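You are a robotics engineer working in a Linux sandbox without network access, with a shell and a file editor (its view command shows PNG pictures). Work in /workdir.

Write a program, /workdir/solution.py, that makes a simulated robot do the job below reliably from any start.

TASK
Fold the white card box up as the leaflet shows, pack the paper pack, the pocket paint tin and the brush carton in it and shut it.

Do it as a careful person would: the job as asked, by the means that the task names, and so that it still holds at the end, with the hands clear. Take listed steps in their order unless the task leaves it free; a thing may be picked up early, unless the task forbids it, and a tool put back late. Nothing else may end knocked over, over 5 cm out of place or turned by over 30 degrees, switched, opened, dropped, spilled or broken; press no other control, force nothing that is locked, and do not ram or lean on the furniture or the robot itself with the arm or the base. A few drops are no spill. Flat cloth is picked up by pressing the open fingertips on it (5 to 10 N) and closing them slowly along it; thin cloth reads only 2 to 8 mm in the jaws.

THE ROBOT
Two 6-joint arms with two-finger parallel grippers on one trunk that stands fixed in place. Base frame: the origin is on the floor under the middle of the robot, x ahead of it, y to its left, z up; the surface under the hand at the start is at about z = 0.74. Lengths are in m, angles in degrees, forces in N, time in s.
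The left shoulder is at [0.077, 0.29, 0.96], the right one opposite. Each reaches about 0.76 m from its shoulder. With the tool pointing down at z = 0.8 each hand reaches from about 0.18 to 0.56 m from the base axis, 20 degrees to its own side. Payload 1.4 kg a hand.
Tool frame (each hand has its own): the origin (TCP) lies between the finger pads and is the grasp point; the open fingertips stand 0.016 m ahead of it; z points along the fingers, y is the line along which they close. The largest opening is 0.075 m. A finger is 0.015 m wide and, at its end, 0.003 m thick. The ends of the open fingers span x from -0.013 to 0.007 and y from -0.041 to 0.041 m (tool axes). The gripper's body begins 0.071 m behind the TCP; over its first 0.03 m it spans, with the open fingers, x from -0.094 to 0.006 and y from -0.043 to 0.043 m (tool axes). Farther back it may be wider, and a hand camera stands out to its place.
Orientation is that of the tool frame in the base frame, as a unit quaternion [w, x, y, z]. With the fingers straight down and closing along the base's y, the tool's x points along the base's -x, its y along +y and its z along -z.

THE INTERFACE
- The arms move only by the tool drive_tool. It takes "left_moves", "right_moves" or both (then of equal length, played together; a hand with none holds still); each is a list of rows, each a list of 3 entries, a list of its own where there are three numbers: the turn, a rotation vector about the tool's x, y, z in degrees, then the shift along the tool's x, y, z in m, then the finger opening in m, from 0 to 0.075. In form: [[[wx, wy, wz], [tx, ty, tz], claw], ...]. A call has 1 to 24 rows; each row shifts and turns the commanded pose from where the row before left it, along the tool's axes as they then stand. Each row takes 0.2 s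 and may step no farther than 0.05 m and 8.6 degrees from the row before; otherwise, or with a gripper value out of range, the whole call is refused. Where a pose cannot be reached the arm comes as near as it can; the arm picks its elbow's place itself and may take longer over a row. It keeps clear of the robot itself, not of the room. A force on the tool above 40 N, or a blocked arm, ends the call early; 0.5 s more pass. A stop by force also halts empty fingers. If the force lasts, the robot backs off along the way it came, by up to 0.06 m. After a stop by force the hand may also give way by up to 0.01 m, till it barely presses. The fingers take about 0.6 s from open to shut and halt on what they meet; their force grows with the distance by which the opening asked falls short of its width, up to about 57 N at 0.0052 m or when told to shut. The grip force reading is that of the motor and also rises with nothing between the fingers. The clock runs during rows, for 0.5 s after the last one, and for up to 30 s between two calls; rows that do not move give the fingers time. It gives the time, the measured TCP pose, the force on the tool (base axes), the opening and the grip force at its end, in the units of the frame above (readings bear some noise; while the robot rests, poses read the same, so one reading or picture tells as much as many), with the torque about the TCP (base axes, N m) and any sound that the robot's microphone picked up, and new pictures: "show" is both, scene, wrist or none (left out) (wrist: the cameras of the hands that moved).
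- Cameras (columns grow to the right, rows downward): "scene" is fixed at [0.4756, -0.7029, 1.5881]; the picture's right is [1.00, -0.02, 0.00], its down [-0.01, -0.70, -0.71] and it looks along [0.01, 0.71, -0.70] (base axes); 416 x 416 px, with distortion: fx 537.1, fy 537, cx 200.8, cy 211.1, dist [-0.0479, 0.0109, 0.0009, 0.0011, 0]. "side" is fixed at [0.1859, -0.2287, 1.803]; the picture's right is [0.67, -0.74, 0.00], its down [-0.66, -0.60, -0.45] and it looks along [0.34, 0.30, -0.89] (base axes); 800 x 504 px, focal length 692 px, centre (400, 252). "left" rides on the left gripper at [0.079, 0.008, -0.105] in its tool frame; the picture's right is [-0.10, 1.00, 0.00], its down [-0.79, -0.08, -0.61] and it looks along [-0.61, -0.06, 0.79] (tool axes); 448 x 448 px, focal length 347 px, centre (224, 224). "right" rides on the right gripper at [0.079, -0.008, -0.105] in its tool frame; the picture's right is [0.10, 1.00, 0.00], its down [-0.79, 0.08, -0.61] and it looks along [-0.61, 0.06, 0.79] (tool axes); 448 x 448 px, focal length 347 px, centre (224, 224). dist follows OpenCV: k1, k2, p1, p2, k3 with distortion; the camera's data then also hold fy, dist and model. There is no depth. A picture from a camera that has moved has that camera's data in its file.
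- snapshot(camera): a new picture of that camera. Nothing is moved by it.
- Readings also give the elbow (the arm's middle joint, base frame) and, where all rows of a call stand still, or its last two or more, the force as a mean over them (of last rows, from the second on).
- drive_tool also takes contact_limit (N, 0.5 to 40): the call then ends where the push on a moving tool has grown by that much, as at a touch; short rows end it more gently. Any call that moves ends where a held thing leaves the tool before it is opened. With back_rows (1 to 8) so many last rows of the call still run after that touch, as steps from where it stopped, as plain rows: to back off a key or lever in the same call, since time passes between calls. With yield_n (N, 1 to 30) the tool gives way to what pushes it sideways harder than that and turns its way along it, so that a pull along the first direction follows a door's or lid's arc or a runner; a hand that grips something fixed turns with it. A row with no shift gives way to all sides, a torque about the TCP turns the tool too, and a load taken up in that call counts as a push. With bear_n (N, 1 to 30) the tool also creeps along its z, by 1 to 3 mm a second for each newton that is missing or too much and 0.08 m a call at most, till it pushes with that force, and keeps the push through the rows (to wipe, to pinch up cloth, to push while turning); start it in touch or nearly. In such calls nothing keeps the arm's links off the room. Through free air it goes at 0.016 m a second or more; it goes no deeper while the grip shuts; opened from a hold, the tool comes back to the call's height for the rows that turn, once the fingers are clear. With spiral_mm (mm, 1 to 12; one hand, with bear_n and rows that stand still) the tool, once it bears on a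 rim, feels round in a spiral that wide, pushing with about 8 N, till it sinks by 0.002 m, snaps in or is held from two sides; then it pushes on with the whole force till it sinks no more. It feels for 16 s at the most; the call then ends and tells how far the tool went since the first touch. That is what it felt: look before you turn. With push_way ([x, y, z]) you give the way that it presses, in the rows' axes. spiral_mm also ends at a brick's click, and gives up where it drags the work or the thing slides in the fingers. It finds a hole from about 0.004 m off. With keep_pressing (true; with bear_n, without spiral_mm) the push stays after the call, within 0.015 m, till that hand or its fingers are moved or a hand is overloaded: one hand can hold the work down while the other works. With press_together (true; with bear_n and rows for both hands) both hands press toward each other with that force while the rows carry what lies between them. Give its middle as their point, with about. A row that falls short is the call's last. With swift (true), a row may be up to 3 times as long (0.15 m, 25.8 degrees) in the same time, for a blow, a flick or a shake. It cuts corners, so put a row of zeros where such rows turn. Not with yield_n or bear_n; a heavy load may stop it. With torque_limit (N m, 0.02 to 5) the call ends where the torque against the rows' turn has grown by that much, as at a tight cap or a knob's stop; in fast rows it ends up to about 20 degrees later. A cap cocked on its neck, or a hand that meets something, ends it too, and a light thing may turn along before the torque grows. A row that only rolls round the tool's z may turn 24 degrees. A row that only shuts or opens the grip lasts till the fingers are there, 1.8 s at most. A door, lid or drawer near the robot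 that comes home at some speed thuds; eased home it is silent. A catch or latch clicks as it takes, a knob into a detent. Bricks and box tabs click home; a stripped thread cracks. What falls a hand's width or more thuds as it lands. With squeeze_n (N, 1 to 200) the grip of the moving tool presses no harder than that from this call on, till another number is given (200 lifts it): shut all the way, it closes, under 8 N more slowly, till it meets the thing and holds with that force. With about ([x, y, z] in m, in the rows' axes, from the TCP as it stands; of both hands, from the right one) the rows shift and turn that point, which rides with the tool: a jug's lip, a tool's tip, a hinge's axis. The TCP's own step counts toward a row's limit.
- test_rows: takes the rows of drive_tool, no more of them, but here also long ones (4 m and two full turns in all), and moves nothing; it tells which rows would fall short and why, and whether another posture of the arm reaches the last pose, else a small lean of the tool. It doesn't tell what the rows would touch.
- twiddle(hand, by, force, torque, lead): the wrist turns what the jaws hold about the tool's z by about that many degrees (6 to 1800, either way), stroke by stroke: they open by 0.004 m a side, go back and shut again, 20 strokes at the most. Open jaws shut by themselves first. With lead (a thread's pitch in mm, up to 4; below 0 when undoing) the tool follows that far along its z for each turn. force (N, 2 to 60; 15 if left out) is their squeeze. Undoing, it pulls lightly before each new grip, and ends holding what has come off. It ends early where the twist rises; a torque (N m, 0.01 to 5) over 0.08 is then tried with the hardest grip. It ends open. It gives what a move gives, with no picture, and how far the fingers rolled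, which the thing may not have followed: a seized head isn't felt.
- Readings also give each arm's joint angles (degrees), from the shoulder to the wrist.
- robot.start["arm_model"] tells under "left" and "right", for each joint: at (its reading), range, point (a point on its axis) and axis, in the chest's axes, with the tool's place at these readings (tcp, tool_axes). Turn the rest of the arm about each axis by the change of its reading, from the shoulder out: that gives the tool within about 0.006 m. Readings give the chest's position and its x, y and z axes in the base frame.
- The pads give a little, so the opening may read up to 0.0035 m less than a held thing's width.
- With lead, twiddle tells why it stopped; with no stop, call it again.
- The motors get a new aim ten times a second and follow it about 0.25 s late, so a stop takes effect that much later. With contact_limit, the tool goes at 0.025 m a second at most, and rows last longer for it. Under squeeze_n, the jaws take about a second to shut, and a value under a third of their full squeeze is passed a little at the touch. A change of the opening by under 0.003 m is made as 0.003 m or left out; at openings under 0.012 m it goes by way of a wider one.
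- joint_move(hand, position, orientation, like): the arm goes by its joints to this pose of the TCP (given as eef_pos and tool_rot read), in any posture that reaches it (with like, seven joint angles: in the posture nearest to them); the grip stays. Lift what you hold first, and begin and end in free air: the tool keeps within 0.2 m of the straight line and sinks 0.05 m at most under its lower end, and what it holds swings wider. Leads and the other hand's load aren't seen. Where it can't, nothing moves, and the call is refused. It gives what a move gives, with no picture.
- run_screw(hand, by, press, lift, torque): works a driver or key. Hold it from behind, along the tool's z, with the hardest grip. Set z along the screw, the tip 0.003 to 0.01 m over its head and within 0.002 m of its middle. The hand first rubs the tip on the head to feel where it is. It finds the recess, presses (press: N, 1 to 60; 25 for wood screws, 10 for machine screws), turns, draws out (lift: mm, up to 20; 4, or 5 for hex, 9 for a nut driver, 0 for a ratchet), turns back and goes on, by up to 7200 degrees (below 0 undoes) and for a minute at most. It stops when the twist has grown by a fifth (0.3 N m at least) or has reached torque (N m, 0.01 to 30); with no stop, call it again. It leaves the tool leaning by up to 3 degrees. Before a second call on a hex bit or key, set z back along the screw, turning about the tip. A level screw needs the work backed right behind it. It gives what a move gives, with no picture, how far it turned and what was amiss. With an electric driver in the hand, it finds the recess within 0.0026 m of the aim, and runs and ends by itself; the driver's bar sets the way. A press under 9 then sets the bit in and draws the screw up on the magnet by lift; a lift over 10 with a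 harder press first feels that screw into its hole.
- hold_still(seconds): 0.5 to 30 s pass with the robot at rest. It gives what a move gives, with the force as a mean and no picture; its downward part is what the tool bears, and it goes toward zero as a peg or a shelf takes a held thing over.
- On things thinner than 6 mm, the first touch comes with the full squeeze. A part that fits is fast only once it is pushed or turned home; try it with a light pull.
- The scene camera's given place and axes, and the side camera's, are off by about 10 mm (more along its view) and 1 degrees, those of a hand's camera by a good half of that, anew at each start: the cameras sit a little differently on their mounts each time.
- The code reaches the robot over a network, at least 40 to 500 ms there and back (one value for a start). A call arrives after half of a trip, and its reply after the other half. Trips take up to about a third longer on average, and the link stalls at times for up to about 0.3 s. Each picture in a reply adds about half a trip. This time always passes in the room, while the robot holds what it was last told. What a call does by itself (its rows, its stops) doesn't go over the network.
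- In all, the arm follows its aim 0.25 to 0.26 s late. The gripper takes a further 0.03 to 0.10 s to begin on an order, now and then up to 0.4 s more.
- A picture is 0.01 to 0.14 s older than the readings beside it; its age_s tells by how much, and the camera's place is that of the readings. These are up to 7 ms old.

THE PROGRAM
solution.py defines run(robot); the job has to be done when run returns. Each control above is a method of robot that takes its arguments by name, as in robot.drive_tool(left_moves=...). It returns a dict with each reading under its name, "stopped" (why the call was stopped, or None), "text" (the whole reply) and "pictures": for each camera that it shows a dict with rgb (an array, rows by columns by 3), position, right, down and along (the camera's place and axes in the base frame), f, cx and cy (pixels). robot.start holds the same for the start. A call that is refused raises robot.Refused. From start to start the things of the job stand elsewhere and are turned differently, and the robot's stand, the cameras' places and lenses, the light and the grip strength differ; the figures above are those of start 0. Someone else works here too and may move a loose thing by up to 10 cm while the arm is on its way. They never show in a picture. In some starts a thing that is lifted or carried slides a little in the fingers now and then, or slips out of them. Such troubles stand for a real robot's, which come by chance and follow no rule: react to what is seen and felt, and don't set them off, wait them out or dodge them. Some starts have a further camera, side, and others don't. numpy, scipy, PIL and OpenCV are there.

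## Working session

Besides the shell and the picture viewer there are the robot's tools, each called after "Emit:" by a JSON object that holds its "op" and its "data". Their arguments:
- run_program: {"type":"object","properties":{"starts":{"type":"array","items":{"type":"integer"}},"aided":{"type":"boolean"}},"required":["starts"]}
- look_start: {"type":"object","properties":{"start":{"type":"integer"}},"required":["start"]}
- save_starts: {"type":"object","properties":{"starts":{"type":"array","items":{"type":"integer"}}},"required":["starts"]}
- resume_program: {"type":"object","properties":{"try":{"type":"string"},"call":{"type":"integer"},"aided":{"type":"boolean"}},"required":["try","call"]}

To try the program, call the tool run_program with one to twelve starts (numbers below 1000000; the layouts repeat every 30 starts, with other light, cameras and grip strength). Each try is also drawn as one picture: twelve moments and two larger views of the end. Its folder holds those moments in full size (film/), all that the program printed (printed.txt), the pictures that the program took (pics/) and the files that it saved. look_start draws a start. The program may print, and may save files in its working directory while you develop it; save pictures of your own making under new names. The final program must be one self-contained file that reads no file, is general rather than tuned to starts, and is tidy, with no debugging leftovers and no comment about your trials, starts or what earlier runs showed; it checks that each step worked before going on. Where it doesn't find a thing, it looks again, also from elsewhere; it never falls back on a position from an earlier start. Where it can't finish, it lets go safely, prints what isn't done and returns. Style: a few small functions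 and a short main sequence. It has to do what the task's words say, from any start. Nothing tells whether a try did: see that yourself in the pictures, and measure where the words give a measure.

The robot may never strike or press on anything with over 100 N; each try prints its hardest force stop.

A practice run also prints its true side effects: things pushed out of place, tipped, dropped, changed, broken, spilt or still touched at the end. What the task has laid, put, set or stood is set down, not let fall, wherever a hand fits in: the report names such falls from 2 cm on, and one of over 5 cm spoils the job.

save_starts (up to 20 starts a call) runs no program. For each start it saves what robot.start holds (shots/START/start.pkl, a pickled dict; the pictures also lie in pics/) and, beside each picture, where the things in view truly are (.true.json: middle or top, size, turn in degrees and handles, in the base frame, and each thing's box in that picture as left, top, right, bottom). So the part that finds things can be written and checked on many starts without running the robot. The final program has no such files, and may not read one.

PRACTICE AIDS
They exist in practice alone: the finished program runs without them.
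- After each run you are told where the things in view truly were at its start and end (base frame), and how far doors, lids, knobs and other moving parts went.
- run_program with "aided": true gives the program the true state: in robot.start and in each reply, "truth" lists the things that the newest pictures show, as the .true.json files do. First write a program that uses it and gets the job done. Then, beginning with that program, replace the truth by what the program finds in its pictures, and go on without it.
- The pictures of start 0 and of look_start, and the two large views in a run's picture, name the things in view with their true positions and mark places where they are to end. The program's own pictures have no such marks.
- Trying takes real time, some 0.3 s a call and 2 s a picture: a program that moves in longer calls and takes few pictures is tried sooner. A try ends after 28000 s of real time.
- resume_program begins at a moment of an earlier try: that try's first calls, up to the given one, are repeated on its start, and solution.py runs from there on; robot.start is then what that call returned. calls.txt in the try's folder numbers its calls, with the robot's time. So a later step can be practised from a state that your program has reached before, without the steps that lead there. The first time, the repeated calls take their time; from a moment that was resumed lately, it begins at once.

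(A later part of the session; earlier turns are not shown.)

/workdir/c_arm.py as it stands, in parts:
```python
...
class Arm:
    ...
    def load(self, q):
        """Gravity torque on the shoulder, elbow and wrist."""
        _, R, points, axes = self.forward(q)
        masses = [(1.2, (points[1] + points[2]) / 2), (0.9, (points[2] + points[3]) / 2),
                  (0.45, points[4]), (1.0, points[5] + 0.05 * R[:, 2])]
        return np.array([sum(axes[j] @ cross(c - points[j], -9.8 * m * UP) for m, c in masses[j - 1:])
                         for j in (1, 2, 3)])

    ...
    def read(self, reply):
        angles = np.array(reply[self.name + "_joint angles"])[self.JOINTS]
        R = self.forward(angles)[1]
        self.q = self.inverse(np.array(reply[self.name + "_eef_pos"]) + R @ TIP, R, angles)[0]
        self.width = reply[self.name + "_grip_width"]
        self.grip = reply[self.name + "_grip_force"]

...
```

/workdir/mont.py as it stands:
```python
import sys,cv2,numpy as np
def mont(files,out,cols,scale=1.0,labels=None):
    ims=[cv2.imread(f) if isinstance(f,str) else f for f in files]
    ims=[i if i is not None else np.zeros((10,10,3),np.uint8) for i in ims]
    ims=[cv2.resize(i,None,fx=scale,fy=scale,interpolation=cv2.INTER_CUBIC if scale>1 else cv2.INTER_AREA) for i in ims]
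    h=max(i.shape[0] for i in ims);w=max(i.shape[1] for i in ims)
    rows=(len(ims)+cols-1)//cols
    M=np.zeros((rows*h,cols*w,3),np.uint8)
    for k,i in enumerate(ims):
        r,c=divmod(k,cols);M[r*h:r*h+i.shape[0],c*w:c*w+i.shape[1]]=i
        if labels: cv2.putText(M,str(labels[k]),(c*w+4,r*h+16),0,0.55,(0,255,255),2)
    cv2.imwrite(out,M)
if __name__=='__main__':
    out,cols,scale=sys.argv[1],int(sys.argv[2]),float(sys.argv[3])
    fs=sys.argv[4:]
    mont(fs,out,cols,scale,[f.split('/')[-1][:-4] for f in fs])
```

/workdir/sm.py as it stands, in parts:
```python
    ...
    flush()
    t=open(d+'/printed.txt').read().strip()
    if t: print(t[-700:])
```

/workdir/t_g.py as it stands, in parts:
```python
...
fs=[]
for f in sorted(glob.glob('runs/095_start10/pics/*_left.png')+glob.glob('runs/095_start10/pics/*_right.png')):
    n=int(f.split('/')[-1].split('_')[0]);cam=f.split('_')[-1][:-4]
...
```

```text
truly, at the start (base frame, m): white card box middle [0.391, 0.192, 0.741], turned 7.0 degrees; paper pack middle [0.422, -0.097, 0.748], turned 174.0 degrees; white card box inside top [0.391, 0.194, 0.743], turned 7.0 degrees; pocket paint tin middle [0.295, -0.016, 0.749], turned -99.0 degrees; brush carton middle [0.48, -0.009, 0.748], turned 22.0 degrees; white card box left side middle [0.28, 0.179, 0.741], turned to 0.0 degrees (shut 90.0, open 0.0); white card box back wall middle [0.379, 0.293, 0.741], turned to -0.0 degrees (shut 90.0, open 0.0); white card box left back ear middle [0.269, 0.279, 0.741], turned to 0.0 degrees (shut 90.0, open 0.0); white card box front wall middle [0.403, 0.091, 0.741], turned to -0.0 degrees (shut 90.0, open 0.0); white card box left front ear middle [0.293, 0.077, 0.741], turned to -0.0 degrees (shut 90.0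, open 0.0); white card box wall top middle [0.407, 0.063, 0.741], turned to -0.0 degrees (shut 90.0, open 0.0); white card box right side middle [0.502, 0.205, 0.741], turned to 0.0 degrees (shut 90.0, open 0.0); white card box right back ear middle [0.49, 0.306, 0.741], turned to 0.0 degrees (shut 90.0, open 0.0); white card box lid middle [0.368, 0.389, 0.741], turned to 0.0 degrees (shut 90.0, open 0.0); white card box inner wall middle [0.41, 0.035, 0.741], turned to -0.0 degrees (shut 90.0, open 0.0); white card box left lid wing middle [0.267, 0.38, 0.741], turned to 0.0 degrees (shut 90.0, open 0.0)
truly, at the end (base frame, m): white card box middle [0.407, 0.157, 0.741], turned 1.0 degrees; paper pack middle [0.385, 0.192, 0.751], turned -179.0 degrees; white card box inside top [0.407, 0.159, 0.743], turned 1.0 degrees; pocket paint tin middle [0.383, 0.132, 0.752], turned -180.0 degrees; brush carton middle [0.456, 0.164, 0.751], turned -89.0 degrees; white card box left back ear middle [0.347, 0.229, 0.767], turned to 90.3 degrees (shut 90.0, open 0.0); white card box back wall middle [0.405, 0.235, 0.767], turned to 87.6 degrees (shut 90.0, open 0.0); brass thumb nut middle [0.319, 0.75, 0.746], turned -90.0 degrees; white card box left lid wing middle [0.325, 0.159, 0.771], turned to 87.9 degrees (shut 90.0, open 0.0); white card box left side middle [0.321, 0.155, 0.767], turned to 89.7 degrees (shut 90.0, open 0.0); white card box lid middle [0.407, 0.164, 0.79], turned to 93.3 degrees (shut 90.0, open 0.0); white card box right back ear middle [0.464, 0.231, 0.767], turned to 90.5 degrees (shut 90.0, open 0.0); white page block middle [0.484, 0.716, 0.801], turned 0.0 degrees; blue divider middle [0.49, 0.761, 0.801], turned 0.0 degrees
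truly, parts that move: white card box left side turns from 90 (shut) to 0 (open) degrees: 0 at the start, 0 to 138.1 on the way, 89.7 at the end; white card box back wall turns from 90 (shut) to 0 (open) degrees: -0 at the start, -1.3 to 90.5 on the way, 87.6 at the end; white card box left back ear turns from 90 (shut) to 0 (open) degrees: 0 at the start, -7.2 to 160.2 on the way, 90.3 at the end; white card box front wall turns from 90 (shut) to 0 (open) degrees: -0 at the start, -0.8 to 90.7 on the way, 89.5 at the end; white card box left front ear turns from 90 (shut) to 0 (open) degrees: -0 at the start, -7.2 to 153 on the way, 89.6 at the end; white card box wall top turns from 90 (shut) to 0 (open) degrees: -0 at the start, -0.1 to 90.8 on the way, 83.7 at the end; white card box right side turns from 90 (shut) to 0 (open) degrees: 0 at the start, 0 to 140.8 on the way, 89.7 at the end; white card box right back ear turns from 90 (shut) to 0 (open) degrees: 0 at the start, -12.8 to 164.8 on the way, 90.5 at the end
The box is folded, packed and shut.

start 246: the program ran to its end; ended at 1223 s after 624 calls; force stops 0; side effects: none; picture: runs/120_start246/film.png
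truly, at the start (base frame, m): white card box middle [0.404, 0.084, 0.741], turned 2.0 degrees; paper pack middle [0.381, -0.217, 0.748], turned 167.0 degrees; white card box inside top [0.404, 0.086, 0.743], turned 2.0 degrees; pocket paint tin middle [0.246, -0.172, 0.749], turned -12.0 degrees; brush carton middle [0.505, -0.221, 0.748], turned 44.0 degrees; white card box left side middle [0.292, 0.079, 0.741], turned to 0.0 degrees (shut 90.0, open 0.0); white card box left back ear middle [0.288, 0.18, 0.741], turned to 0.0 degrees (shut 90.0, open 0.0); white card box left front ear middle [0.297, -0.023, 0.741], turned to -0.0 degrees (shut 90.0, open 0.0); white card box back wall middle [0.4, 0.186, 0.741], turned to -0.0 degrees (shut 90.0, open 0.0); white card box front wall middle [0.408, -0.018, 0.741], turned to -0.0 degrees (shut 90.0, open 0.0); white card box wall top middle [0.409, -0.046, 0.741], turned to -0.0 degrees (shut 90.0, open 0.0); white card box inner wall middle [0.41, -0.074, 0.741], turned to -0.0 degrees (shut 90.0, open 0.0); white card box left lid wing middle [0.294, 0.281, 0.741], turned to 0.0 degrees (shut 90.0, open 0.0); white card box right side middle [0.515, 0.089, 0.741], turned to 0.0 degrees (shut 90.0, open 0.0); white card box lid middle [0.395, 0.282, 0.741], turned to 0.0 degrees (shut 90.0, open 0.0); white card box right back ear middle [0.511, 0.19, 0.741], turned to 0.0 degrees (shut 90.0, open 0.0)
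truly, at the end (base frame, m): white card box middle [0.417, 0.162, 0.741], turned -1.0 degrees; paper pack middle [0.398, 0.197, 0.751], turned 179.0 degrees; pocket paint tin middle [0.396, 0.136, 0.752], turned -1.0 degrees; brush carton middle [0.467, 0.158, 0.751], turned -91.0 degrees; brass thumb nut middle [0.269, 0.6, 0.746], turned -90.0 degrees; white page block middle [0.434, 0.566, 0.801], turned 0.0 degrees; brass thumb nut middle [0.269, 0.66, 0.746], turned -90.0 degrees; blue divider middle [0.44, 0.611, 0.801], turned 0.0 degrees; brown page block middle [0.434, 0.654, 0.801], turned 0.0 degrees; slotted block middle [0.434, 0.61, 0.753], turned -90.0 degrees; white card box left back ear middle [0.36, 0.236, 0.767], turned to 90.5 degrees (shut 90.0, open 0.0); white card box back wall middle [0.418, 0.239, 0.767], turned to 88.0 degrees (shut 90.0, open 0.0); white card box left lid wing middle [0.335, 0.168, 0.769], turned to 88.9 degrees (shut 90.0, open 0.0); white card box left side middle [0.33, 0.164, 0.767], turned to 89.7 degrees (shut 90.0, open 0.0); white card box lid middle [0.417, 0.169, 0.788], turned to 94.7 degrees (shut 90.0, open 0.0); white card box right back ear middle [0.477, 0.234, 0.767], turned to 89.5 degrees (shut 90.0, open 0.0)
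truly, parts that move: white card box left side turns from 90 (shut) to 0 (open) degrees: 0 at the start, 0 to 136 on the way, 89.7 at the end; white card box left back ear turns from 90 (shut) to 0 (open) degrees: 0 at the start, -3 to 160.4 on the way, 90.5 at the end; white card box left front ear turns from 90 (shut) to 0 (open) degrees: -0 at the start, -3 to 154.3 on the way, 89.6 at the end; white card box back wall turns from 90 (shut) to 0 (open) degrees: -0 at the start, -1.3 to 90.5 on the way, 88 at the end; white card box front wall turns from 90 (shut) to 0 (open) degrees: -0 at the start, -0.5 to 90.8 on the way, 89.5 at the end; white card box wall top turns from 90 (shut) to 0 (open) degrees: -0 at the start, -0.1 to 86.6 on the way, 81.5 at the end; white card box inner wall turns from 90 (shut) to 0 (open) degrees: -0 at the start, -0 to 123.5 on the way, 97.6 at the end; white card box left lid wing turns from 90 (shut) to 0 (open) degrees: 0 at the start, 0 to 153.6 on the way, 88.9 at the end
The box is folded, packed and shut.

start 247: the program ran to its end; ended at 1183 s after 642 calls; force stops 0; side effects: none; picture: runs/120_start247/film.png
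truly, at the start (base frame, m): white card box middle [0.442, 0.291, 0.741], turned 141.0 degrees; paper pack middle [0.483, -0.062, 0.748], turned 162.0 degrees; white card box inside top [0.441, 0.289, 0.743], turned 141.0 degrees; pocket paint tin middle [0.327, -0.148, 0.749], turned 128.0 degrees; brush carton middle [0.609, -0.11, 0.748], turned 85.0 degrees; white card box back wall middle [0.379, 0.211, 0.741], turned to -0.0 degrees (shut 90.0, open 0.0); white card box right back ear middle [0.292, 0.281, 0.741], turned to 0.0 degrees (shut 90.0, open 0.0); white card box right lid wing middle [0.237, 0.197, 0.741], turned to 0.0 degrees (shut 90.0, open 0.0); white card box lid middle [0.318, 0.136, 0.741], turned to 0.0 degrees (shut 90.0, open 0.0); white card box right side middle [0.355, 0.36, 0.741], turned to 0.0 degrees (shut 90.0, open 0.0); white card box left back ear middle [0.466, 0.142, 0.741], turned to 0.0 degrees (shut 90.0, open 0.0); white card box lid flap middle [0.261, 0.064, 0.741], turned to 0.0 degrees (shut 90.0, open 0.0); white card box left lid wing middle [0.395, 0.07, 0.741], turned to 0.0 degrees (shut 90.0, open 0.0); white card box left side middle [0.529, 0.221, 0.741], turned to -0.0 degrees (shut 90.0, open 0.0); white card box front wall middle [0.506, 0.37, 0.741], turned to -0.0 degrees (shut 90.0, open 0.0); white card box right front ear middle [0.419, 0.44, 0.741], turned to -0.0 degrees (shut 90.0, open 0.0)
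truly, at the end (base frame, m): white card box middle [0.393, 0.169, 0.741], turned 1.0 degrees; paper pack middle [0.367, 0.204, 0.751], turned -180.0 degrees; pocket paint tin middle [0.371, 0.14, 0.752], turned -179.0 degrees; brush carton middle [0.442, 0.174, 0.751], turned -90.0 degrees; brass thumb nut middle [0.319, 0.7, 0.746], turned -90.0 degrees; white card box left back ear middle [0.333, 0.241, 0.767], turned to 89.9 degrees (shut 90.0, open 0.0); white card box back wall middle [0.392, 0.246, 0.767], turned to 88.1 degrees (shut 90.0, open 0.0); brass thumb nut middle [0.319, 0.76, 0.746], turned -90.0 degrees; white card box left lid wing middle [0.31, 0.172, 0.769], turned to 87.9 degrees (shut 90.0, open 0.0); white card box left side middle [0.306, 0.167, 0.767], turned to 89.6 degrees (shut 90.0, open 0.0); white page block middle [0.484, 0.666, 0.801], turned 0.0 degrees; white card box lid middle [0.393, 0.175, 0.788], turned to 94.5 degrees (shut 90.0, open 0.0); white card box right back ear middle [0.45, 0.243, 0.767], turned to 89.5 degrees (shut 90.0, open 0.0); blue divider middle [0.49, 0.711, 0.801], turned 0.0 degrees; slotted block middle [0.484, 0.71, 0.753], turned -90.0 degrees; brown page block middle [0.484, 0.754, 0.801], turned 0.0 degrees
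truly, parts that move: white card box back wall turns from 90 (shut) to 0 (open) degrees: -0 at the start, -1.3 to 90.6 on the way, 88.1 at the end; white card box right back ear turns from 90 (shut) to 0 (open) degrees: 0 at the start, -9.9 to 164.1 on the way, 89.5 at the end; white card box right lid wing turns from 90 (shut) to 0 (open) degrees: 0 at the start, 0 to 159.5 on the way, 89.2 at the end; white card box lid turns from 90 (shut) to 0 (open) degrees: 0 at the start, -0.4 to 94.5 on the way, 94.5 at the end; white card box right side turns from 90 (shut) to 0 (open) degrees: 0 at the start, 0 to 139.3 on the way, 89.6 at the end; white card box left back ear turns from 90 (shut) to 0 (open) degrees: 0 at the start, -6.5 to 160.4 on the way, 89.9 at the end; white card box lid flap turns from 90 (shut) to 0 (open) degrees: 0 at the start, 0 to 106.6 on the way, 85.4 at the end; white card box left lid wing turns from 90 (shut) to 0 (open) degrees: 0 at the start, 0 to 149.5 on the way, 87.9 at the end
The box is folded, packed and shut.

start 248: the program ran to its end; ended at 1190 s after 634 calls; force stops 0; side effects: none; picture: runs/120_start248/film.png
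truly, at the start (base frame, m): white card box middle [0.443, 0.182, 0.741], turned 10.0 degrees; paper pack middle [0.426, -0.094, 0.748], turned -82.0 degrees; white card box inside top [0.442, 0.183, 0.743], turned 10.0 degrees; pocket paint tin middle [0.323, -0.041, 0.749], turned -122.0 degrees; brush carton middle [0.584, -0.065, 0.748], turned 116.0 degrees; white card box left side middle [0.333, 0.162, 0.741], turned to 0.0 degrees (shut 90.0, open 0.0); white card box left back ear middle [0.315, 0.262, 0.741], turned to 0.0 degrees (shut 90.0, open 0.0); white card box back wall middle [0.425, 0.282, 0.741], turned to -0.0 degrees (shut 90.0, open 0.0); white card box left front ear middle [0.351, 0.061, 0.741], turned to -0.0 degrees (shut 90.0, open 0.0); white card box front wall middle [0.46, 0.081, 0.741], turned to -0.0 degrees (shut 90.0, open 0.0); white card box left lid wing middle [0.308, 0.362, 0.741], turned to 0.0 degrees (shut 90.0, open 0.0); white card box inner wall middle [0.47, 0.026, 0.741], turned to 0.0 degrees (shut 90.0, open 0.0); white card box wall top middle [0.465, 0.053, 0.741], turned to -0.0 degrees (shut 90.0, open 0.0); white card box lid middle [0.408, 0.377, 0.741], turned to 0.0 degrees (shut 90.0, open 0.0); white card box right side middle [0.553, 0.201, 0.741], turned to 0.0 degrees (shut 90.0, open 0.0); white card box right back ear middle [0.535, 0.301, 0.741], turned to 0.0 degrees (shut 90.0, open 0.0)
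truly, at the end (base frame, m): white card box middle [0.413, 0.162, 0.741], turned -1.0 degrees; paper pack middle [0.391, 0.199, 0.751], turned 178.0 degrees; pocket paint tin middle [0.389, 0.139, 0.752], turned 178.0 degrees; brush carton middle [0.463, 0.17, 0.751], turned -91.0 degrees; white card box left back ear middle [0.356, 0.237, 0.767], turned to 90.3 degrees (shut 90.0, open 0.0); white card box back wall middle [0.415, 0.24, 0.767], turned to 87.7 degrees (shut 90.0, open 0.0); white card box left lid wing middle [0.331, 0.169, 0.77], turned to 89.6 degrees (shut 90.0, open 0.0); white card box left side middle [0.326, 0.164, 0.767], turned to 89.7 degrees (shut 90.0, open 0.0); white card box lid middle [0.413, 0.169, 0.79], turned to 93.9 degrees (shut 90.0, open 0.0); white page block middle [0.484, 0.716, 0.801], turned 0.0 degrees; white card box right back ear middle [0.473, 0.234, 0.767], turned to 90.2 degrees (shut 90.0, open 0.0); blue divider middle [0.49, 0.761, 0.801], turned 0.0 degrees
truly, parts that move: white card box left side turns from 90 (shut) to 0 (open) degrees: 0 at the start, 0 to 135.4 on the way, 89.7 at the end; white card box left back ear turns from 90 (shut) to 0 (open) degrees: 0 at the start, -2 to 160.6 on the way, 90.3 at the end; white card box back wall turns from 90 (shut) to 0 (open) degrees: -0 at the start, -1.5 to 90.5 on the way, 87.7 at the end; white card box left front ear turns from 90 (shut) to 0 (open) degrees: -0 at the start, -2.1 to 153.9 on the way, 89.6 at the end; white card box front wall turns from 90 (shut) to 0 (open) degrees: -0 at the start, -0.8 to 90.8 on the way, 89.5 at the end; white card box left lid wing turns from 90 (shut) to 0 (open) degrees: 0 at the start, 0 to 156.7 on the way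, 89.6 at the end; white card box inner wall turns from 90 (shut) to 0 (open) degrees: 0 at the start, 0 to 122.8 on the way, 96 at the end; white card box wall top turns from 90 (shut) to 0 (open) degrees: -0 at the start, -0.1 to 88.9 on the way, 83.1 at the end
The box is folded, packed and shut.

start 249: the program ran to its end; ended at 1295 s after 625 calls; force stops 0; side effects: none; picture: runs/120_start249/film.png
truly, at the start (base frame, m): white card box middle [0.425, 0.239, 0.741], turned 24.0 degrees; paper pack middle [0.473, -0.033, 0.748], turned -101.0 degrees; white card box inside top [0.425, 0.24, 0.743], turned 24.0 degrees; pocket paint tin middle [0.459, -0.133, 0.749], turned -178.0 degrees; brush carton middle [0.588, -0.001, 0.748], turned 91.0 degrees; white card box left side middle [0.323, 0.193, 0.741], turned to 0.0 degrees (shut 90.0, open 0.0); white card box left front ear middle [0.365, 0.1, 0.741], turned to -0.0 degrees (shut 90.0, open 0.0); white card box left back ear middle [0.282, 0.286, 0.741], turned to 0.0 degrees (shut 90.0, open 0.0); white card box front wall middle [0.467, 0.146, 0.741], turned to -0.0 degrees (shut 90.0, open 0.0); white card box wall top middle [0.478, 0.12, 0.741], turned to -0.0 degrees (shut 90.0, open 0.0); white card box back wall middle [0.384, 0.332, 0.741], turned to -0.0 degrees (shut 90.0, open 0.0); white card box inner wall middle [0.49, 0.094, 0.741], turned to 0.0 degrees (shut 90.0, open 0.0); white card box left lid wing middle [0.251, 0.381, 0.741], turned to 0.0 degrees (shut 90.0, open 0.0); white card box lid middle [0.344, 0.42, 0.741], turned to 0.0 degrees (shut 90.0, open 0.0); white card box right side middle [0.527, 0.284, 0.741], turned to -0.0 degrees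 (shut 90.0, open 0.0); white card box right front ear middle [0.569, 0.191, 0.741], turned to -0.0 degrees (shut 90.0, open 0.0)
truly, at the end (base frame, m): white card box middle [0.402, 0.153, 0.741], turned 3.0 degrees; paper pack middle [0.379, 0.188, 0.751], turned -177.0 degrees; white card box inside top [0.402, 0.154, 0.743], turned 3.0 degrees; pocket paint tin middle [0.381, 0.127, 0.752], turned -177.0 degrees; brush carton middle [0.451, 0.159, 0.751], turned -88.0 degrees; white card box left back ear middle [0.34, 0.223, 0.767], turned to 89.8 degrees (shut 90.0, open 0.0); brass thumb nut middle [0.319, 0.75, 0.746], turned -90.0 degrees; white card box back wall middle [0.398, 0.229, 0.767], turned to 90.3 degrees (shut 90.0, open 0.0); white card box left lid wing middle [0.319, 0.151, 0.769], turned to 87.9 degrees (shut 90.0, open 0.0); white card box left side middle [0.315, 0.149, 0.767], turned to 89.5 degrees (shut 90.0, open 0.0); white page block middle [0.484, 0.716, 0.801], turned 0.0 degrees; white card box right back ear middle [0.457, 0.229, 0.767], turned to 89.8 degrees (shut 90.0, open 0.0); brass thumb nut middle [0.319, 0.81, 0.746], turned -90.0 degrees; white card box lid middle [0.402, 0.157, 0.788], turned to 92.4 degrees (shut 90.0, open 0.0); blue divider middle [0.49, 0.761, 0.801], turned 0.0 degrees
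truly, parts that move: white card box left side turns from 90 (shut) to 0 (open) degrees: 0 at the start, 0 to 137.7 on the way, 89.5 at the end; white card box left front ear turns from 90 (shut) to 0 (open) degrees: -0 at the start, -6.4 to 154.5 on the way, 89.6 at the end; white card box left back ear turns from 90 (shut) to 0 (open) degrees: 0 at the start, -6.4 to 160.3 on the way, 89.8 at the end; white card box front wall turns from 90 (shut) to 0 (open) degrees: -0 at the start, -2 to 91 on the way, 89.6 at the end; white card box wall top turns from 90 (shut) to 0 (open) degrees: -0 at the start, -0.1 to 83.6 on the way, 77.1 at the end; white card box back wall turns from 90 (shut) to 0 (open) degrees: -0 at the start, -1.3 to 90.5 on the way, 90.3 at the end; white card box inner wall turns from 90 (shut) to 0 (open) degrees: 0 at the start, 0 to 124.7 on the way, 101.9 at the end; white card box left lid wing turns from 90 (shut) to 0 (open) degrees: 0 at the start, 0 to 154.1 on the way, 87.9 at the end
The box is folded, packed and shut.

start 250: the program ran to its end; ended at 1089 s after 603 calls; force stops 1, the hardest at 40 N; side effects: none; picture: runs/120_start250/film.png
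truly, at the start (base frame, m): white card box middle [0.391, 0.192, 0.741], turned -25.0 degrees; paper pack middle [0.427, -0.098, 0.748], turned -151.0 degrees; white card box inside top [0.392, 0.194, 0.743], turned -25.0 degrees; pocket paint tin middle [0.3, -0.127, 0.749], turned -124.0 degrees; brush carton middle [0.561, -0.11, 0.748], turned 144.0 degrees; white card box front wall middle [0.349, 0.1, 0.741], turned to -0.0 degrees (shut 90.0, open 0.0); white card box wall top middle [0.337, 0.074, 0.741], turned to -0.0 degrees (shut 90.0, open 0.0); white card box left side middle [0.29, 0.239, 0.741], turned to -0.0 degrees (shut 90.0, open 0.0); white card box left front ear middle [0.247, 0.146, 0.741], turned to -0.0 degrees (shut 90.0, open 0.0); white card box inner wall middle [0.325, 0.049, 0.741], turned to 0.0 degrees (shut 90.0, open 0.0); white card box right side middle [0.493, 0.145, 0.741], turned to 0.0 degrees (shut 90.0, open 0.0); white card box right front ear middle [0.45, 0.052, 0.741], turned to -0.0 degrees (shut 90.0, open 0.0); white card box back wall middle [0.434, 0.285, 0.741], turned to -0.0 degrees (shut 90.0, open 0.0); white card box left back ear middle [0.333, 0.331, 0.741], turned to 0.0 degrees (shut 90.0, open 0.0); white card box right back ear middle [0.535, 0.237, 0.741], turned to 0.0 degrees (shut 90.0, open 0.0); white card box lid middle [0.474, 0.372, 0.741], turned to 0.0 degrees (shut 90.0, open 0.0)
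truly, at the end (base frame, m): white card box middle [0.392, 0.158, 0.741], turned -1.0 degrees; paper pack middle [0.367, 0.194, 0.751], turned 179.0 degrees; white card box inside top [0.392, 0.159, 0.743], turned -1.0 degrees; pocket paint tin middle [0.368, 0.134, 0.752], turned 179.0 degrees; brush carton middle [0.443, 0.169, 0.751], turned 89.0 degrees; white card box left back ear middle [0.334, 0.231, 0.767], turned to 90.8 degrees (shut 90.0, open 0.0); white card box back wall middle [0.393, 0.235, 0.767], turned to 88.0 degrees (shut 90.0, open 0.0); white card box left lid wing middle [0.31, 0.163, 0.77], turned to 87.9 degrees (shut 90.0, open 0.0); white page block middle [0.484, 0.666, 0.801], turned 0.0 degrees; white card box left side middle [0.306, 0.159, 0.767], turned to 89.7 degrees (shut 90.0, open 0.0); white card box lid middle [0.392, 0.164, 0.789], turned to 94.0 degrees (shut 90.0, open 0.0); white card box right back ear middle [0.452, 0.229, 0.767], turned to 93.0 degrees (shut 90.0, open 0.0); blue divider middle [0.49, 0.711, 0.801], turned 0.0 degrees; slotted block middle [0.484, 0.71, 0.753], turned -90.0 degrees
truly, parts that move: white card box front wall turns from 90 (shut) to 0 (open) degrees: -0 at the start, -0.9 to 90.8 on the way, 89.5 at the end; white card box wall top turns from 90 (shut) to 0 (open) degrees: -0 at the start, -0.1 to 86.7 on the way, 81.6 at the end; white card box left side turns from 90 (shut) to 0 (open) degrees: -0 at the start, -0 to 139.2 on the way, 89.7 at the end; white card box left front ear turns from 90 (shut) to 0 (open) degrees: -0 at the start, -9.6 to 154.5 on the way, 89.6 at the end; white card box inner wall turns from 90 (shut) to 0 (open) degrees: 0 at the start, 0 to 123.7 on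 the way, 97.5 at the end; white card box right side turns from 90 (shut) to 0 (open) degrees: 0 at the start, 0 to 139.9 on the way, 89.8 at the end; white card box right front ear turns from 90 (shut) to 0 (open) degrees: -0 at the start, -11.1 to 157 on the way, 89.6 at the end; white card box back wall turns from 90 (shut) to 0 (open) degrees: -0 at the start, -1.6 to 90.5 on the way, 88 at the end
The box is folded, packed and shut.
```

```bash
cd /workdir && cat > chk.py <<'E'
import sys,glob,cv2,numpy as np
from mont import mont
run=sys.argv[1];A=[];B=[];L=[]
for d in sorted(glob.glob(f'runs/{run}_start*/')):
    fs=sorted(glob.glob(d+'pics/*_left.png'));best=(0,None)
    for f in fs[-30:]:
        im=cv2.imread(f);h,s,v=cv2.split(cv2.cvtColor(im[...,::-1].astype(np.float32)+12,cv2.COLOR_RGB2HSV))
        n=min(((h>a)&(h<b)&(s>c)&(v>70)).sum() for a,b,c in[(5,63,0.55),(155,215,0.3),(240,330,0.25)])
        if n>500: best=(n,im)
    A.append(best[1]);L.append(d.split('start')[1][:-1])
    B.append(cv2.imread(sorted(glob.glob(d+'film/*'))[-1]))
    print(d,open(d+'printed.txt').read().strip().replace('\n',' / '))
mont(A,'/tmp/a.png',6,0.7,L);mont(B,'/tmp/b.png',4,1,L)
print(sorted(glob.glob(d+'film/*'))[-4:],B[0].shape)
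E
python3 chk.py 120
```

```text
runs/120_start224/ The box is folded, packed and shut.
runs/120_start240/ The box is folded, packed and shut.
runs/120_start241/ The box is folded, packed and shut.
runs/120_start242/ The box is folded, packed and shut.
runs/120_start243/ The box is folded, packed and shut.
runs/120_start244/ The box is folded, packed and shut.
runs/120_start245/ The box is folded, packed and shut.
runs/120_start246/ The box is folded, packed and shut.
runs/120_start247/ The box is folded, packed and shut.
runs/120_start248/ The box is folded, packed and shut.
runs/120_start249/ The box is folded, packed and shut.
runs/120_start250/ The box is folded, packed and shut.
['runs/120_start250/film/08_679s.png', 'runs/120_start250/film/09_796s.png', 'runs/120_start250/film/10_986s.png', 'runs/120_start250/film/11_1089s.png'] (400, 640, 3)
```

View /tmp/a.png

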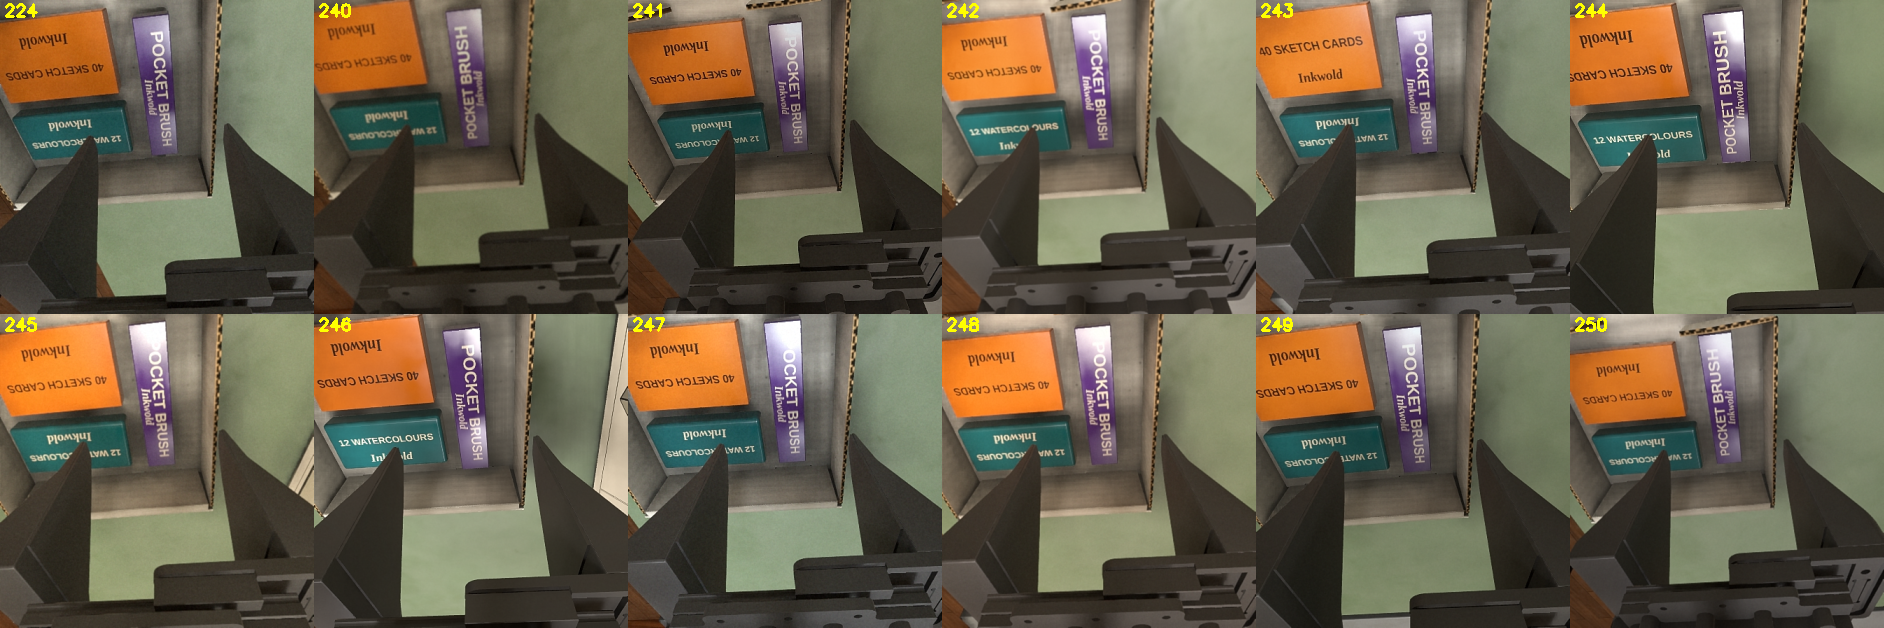

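View /workdir/runs/120_start241/film.png

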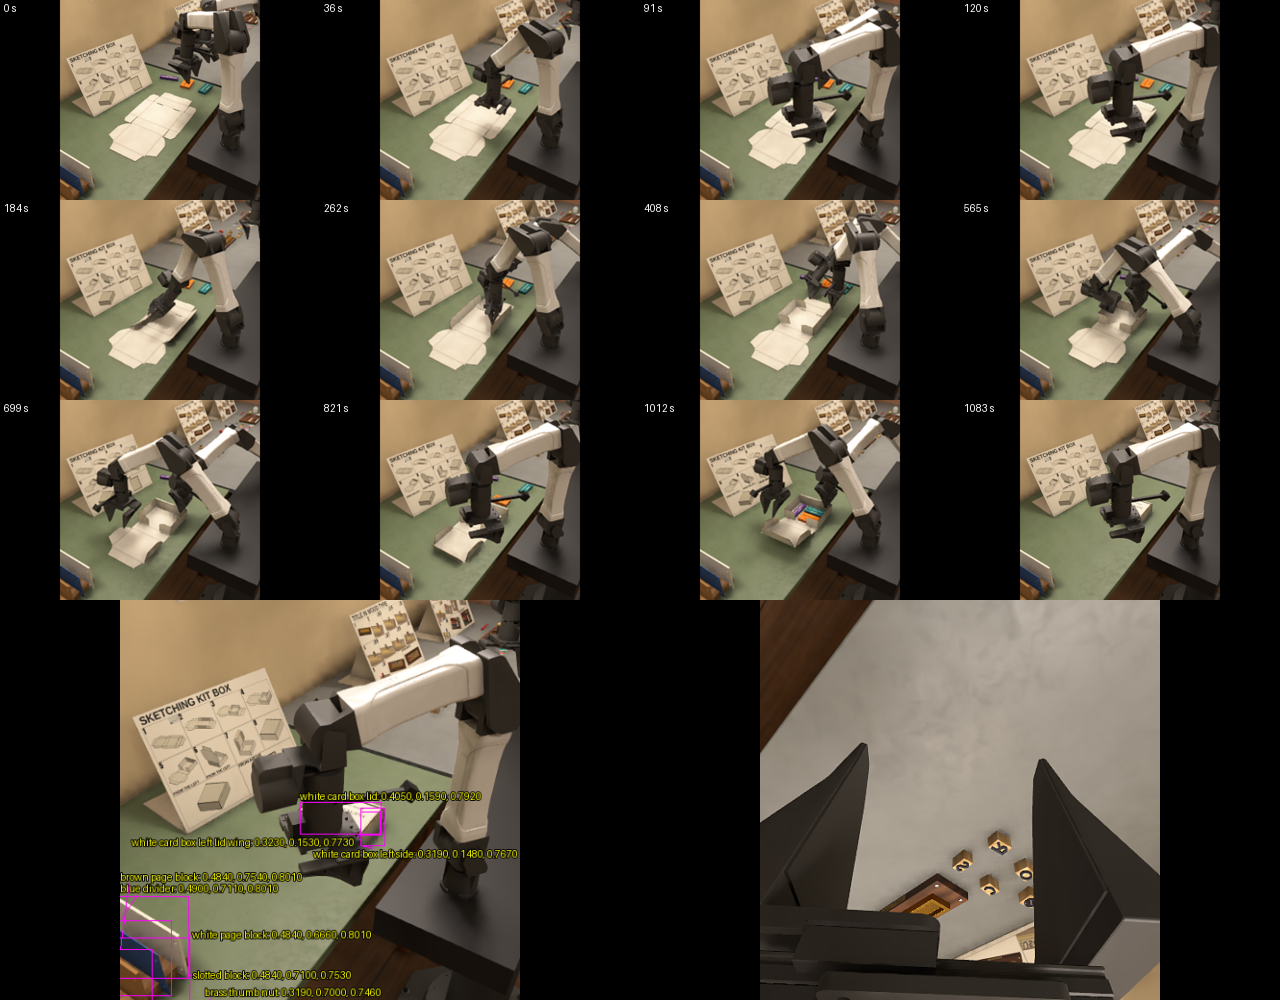

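```bash
cd /workdir && cat > chk2.py <<'E'
import sys,glob,cv2,json,numpy as np
from mont import mont
run=sys.argv[1];A=[];L=[]
for cam in('left','side'):
  for d in sorted(glob.glob(f'runs/{run}_start*/')):
    f=sorted(glob.glob(d+f'pics/*_{cam}.png'),key=lambda f:int(f.split('/')[-1].split('_')[0]))
    if not f: A.append(None);L.append('');continue
    f=f[-1];im=cv2.imread(f)
    if cam=='side':
        j=json.load(open(f[:-3]+'json'));p=np.array([0.41,0.155,0.77])-j['position']
        z=p@j['along'];u=int(j['cx']+j['f']*(p@j['right'])/z);v=int(j['cy']+j['f']*(p@j['down'])/z)
        im=cv2.resize(cv2.getRectSubPix(im,(200,200),(u,v)),(448,448),interpolation=cv2.INTER_CUBIC)
    A.append(im);L.append(d.split('start')[1][:-1])
mont(A,'/tmp/b.png',6,0.66,L)
E
python3 chk2.py 120
```

```text
(no output)
```

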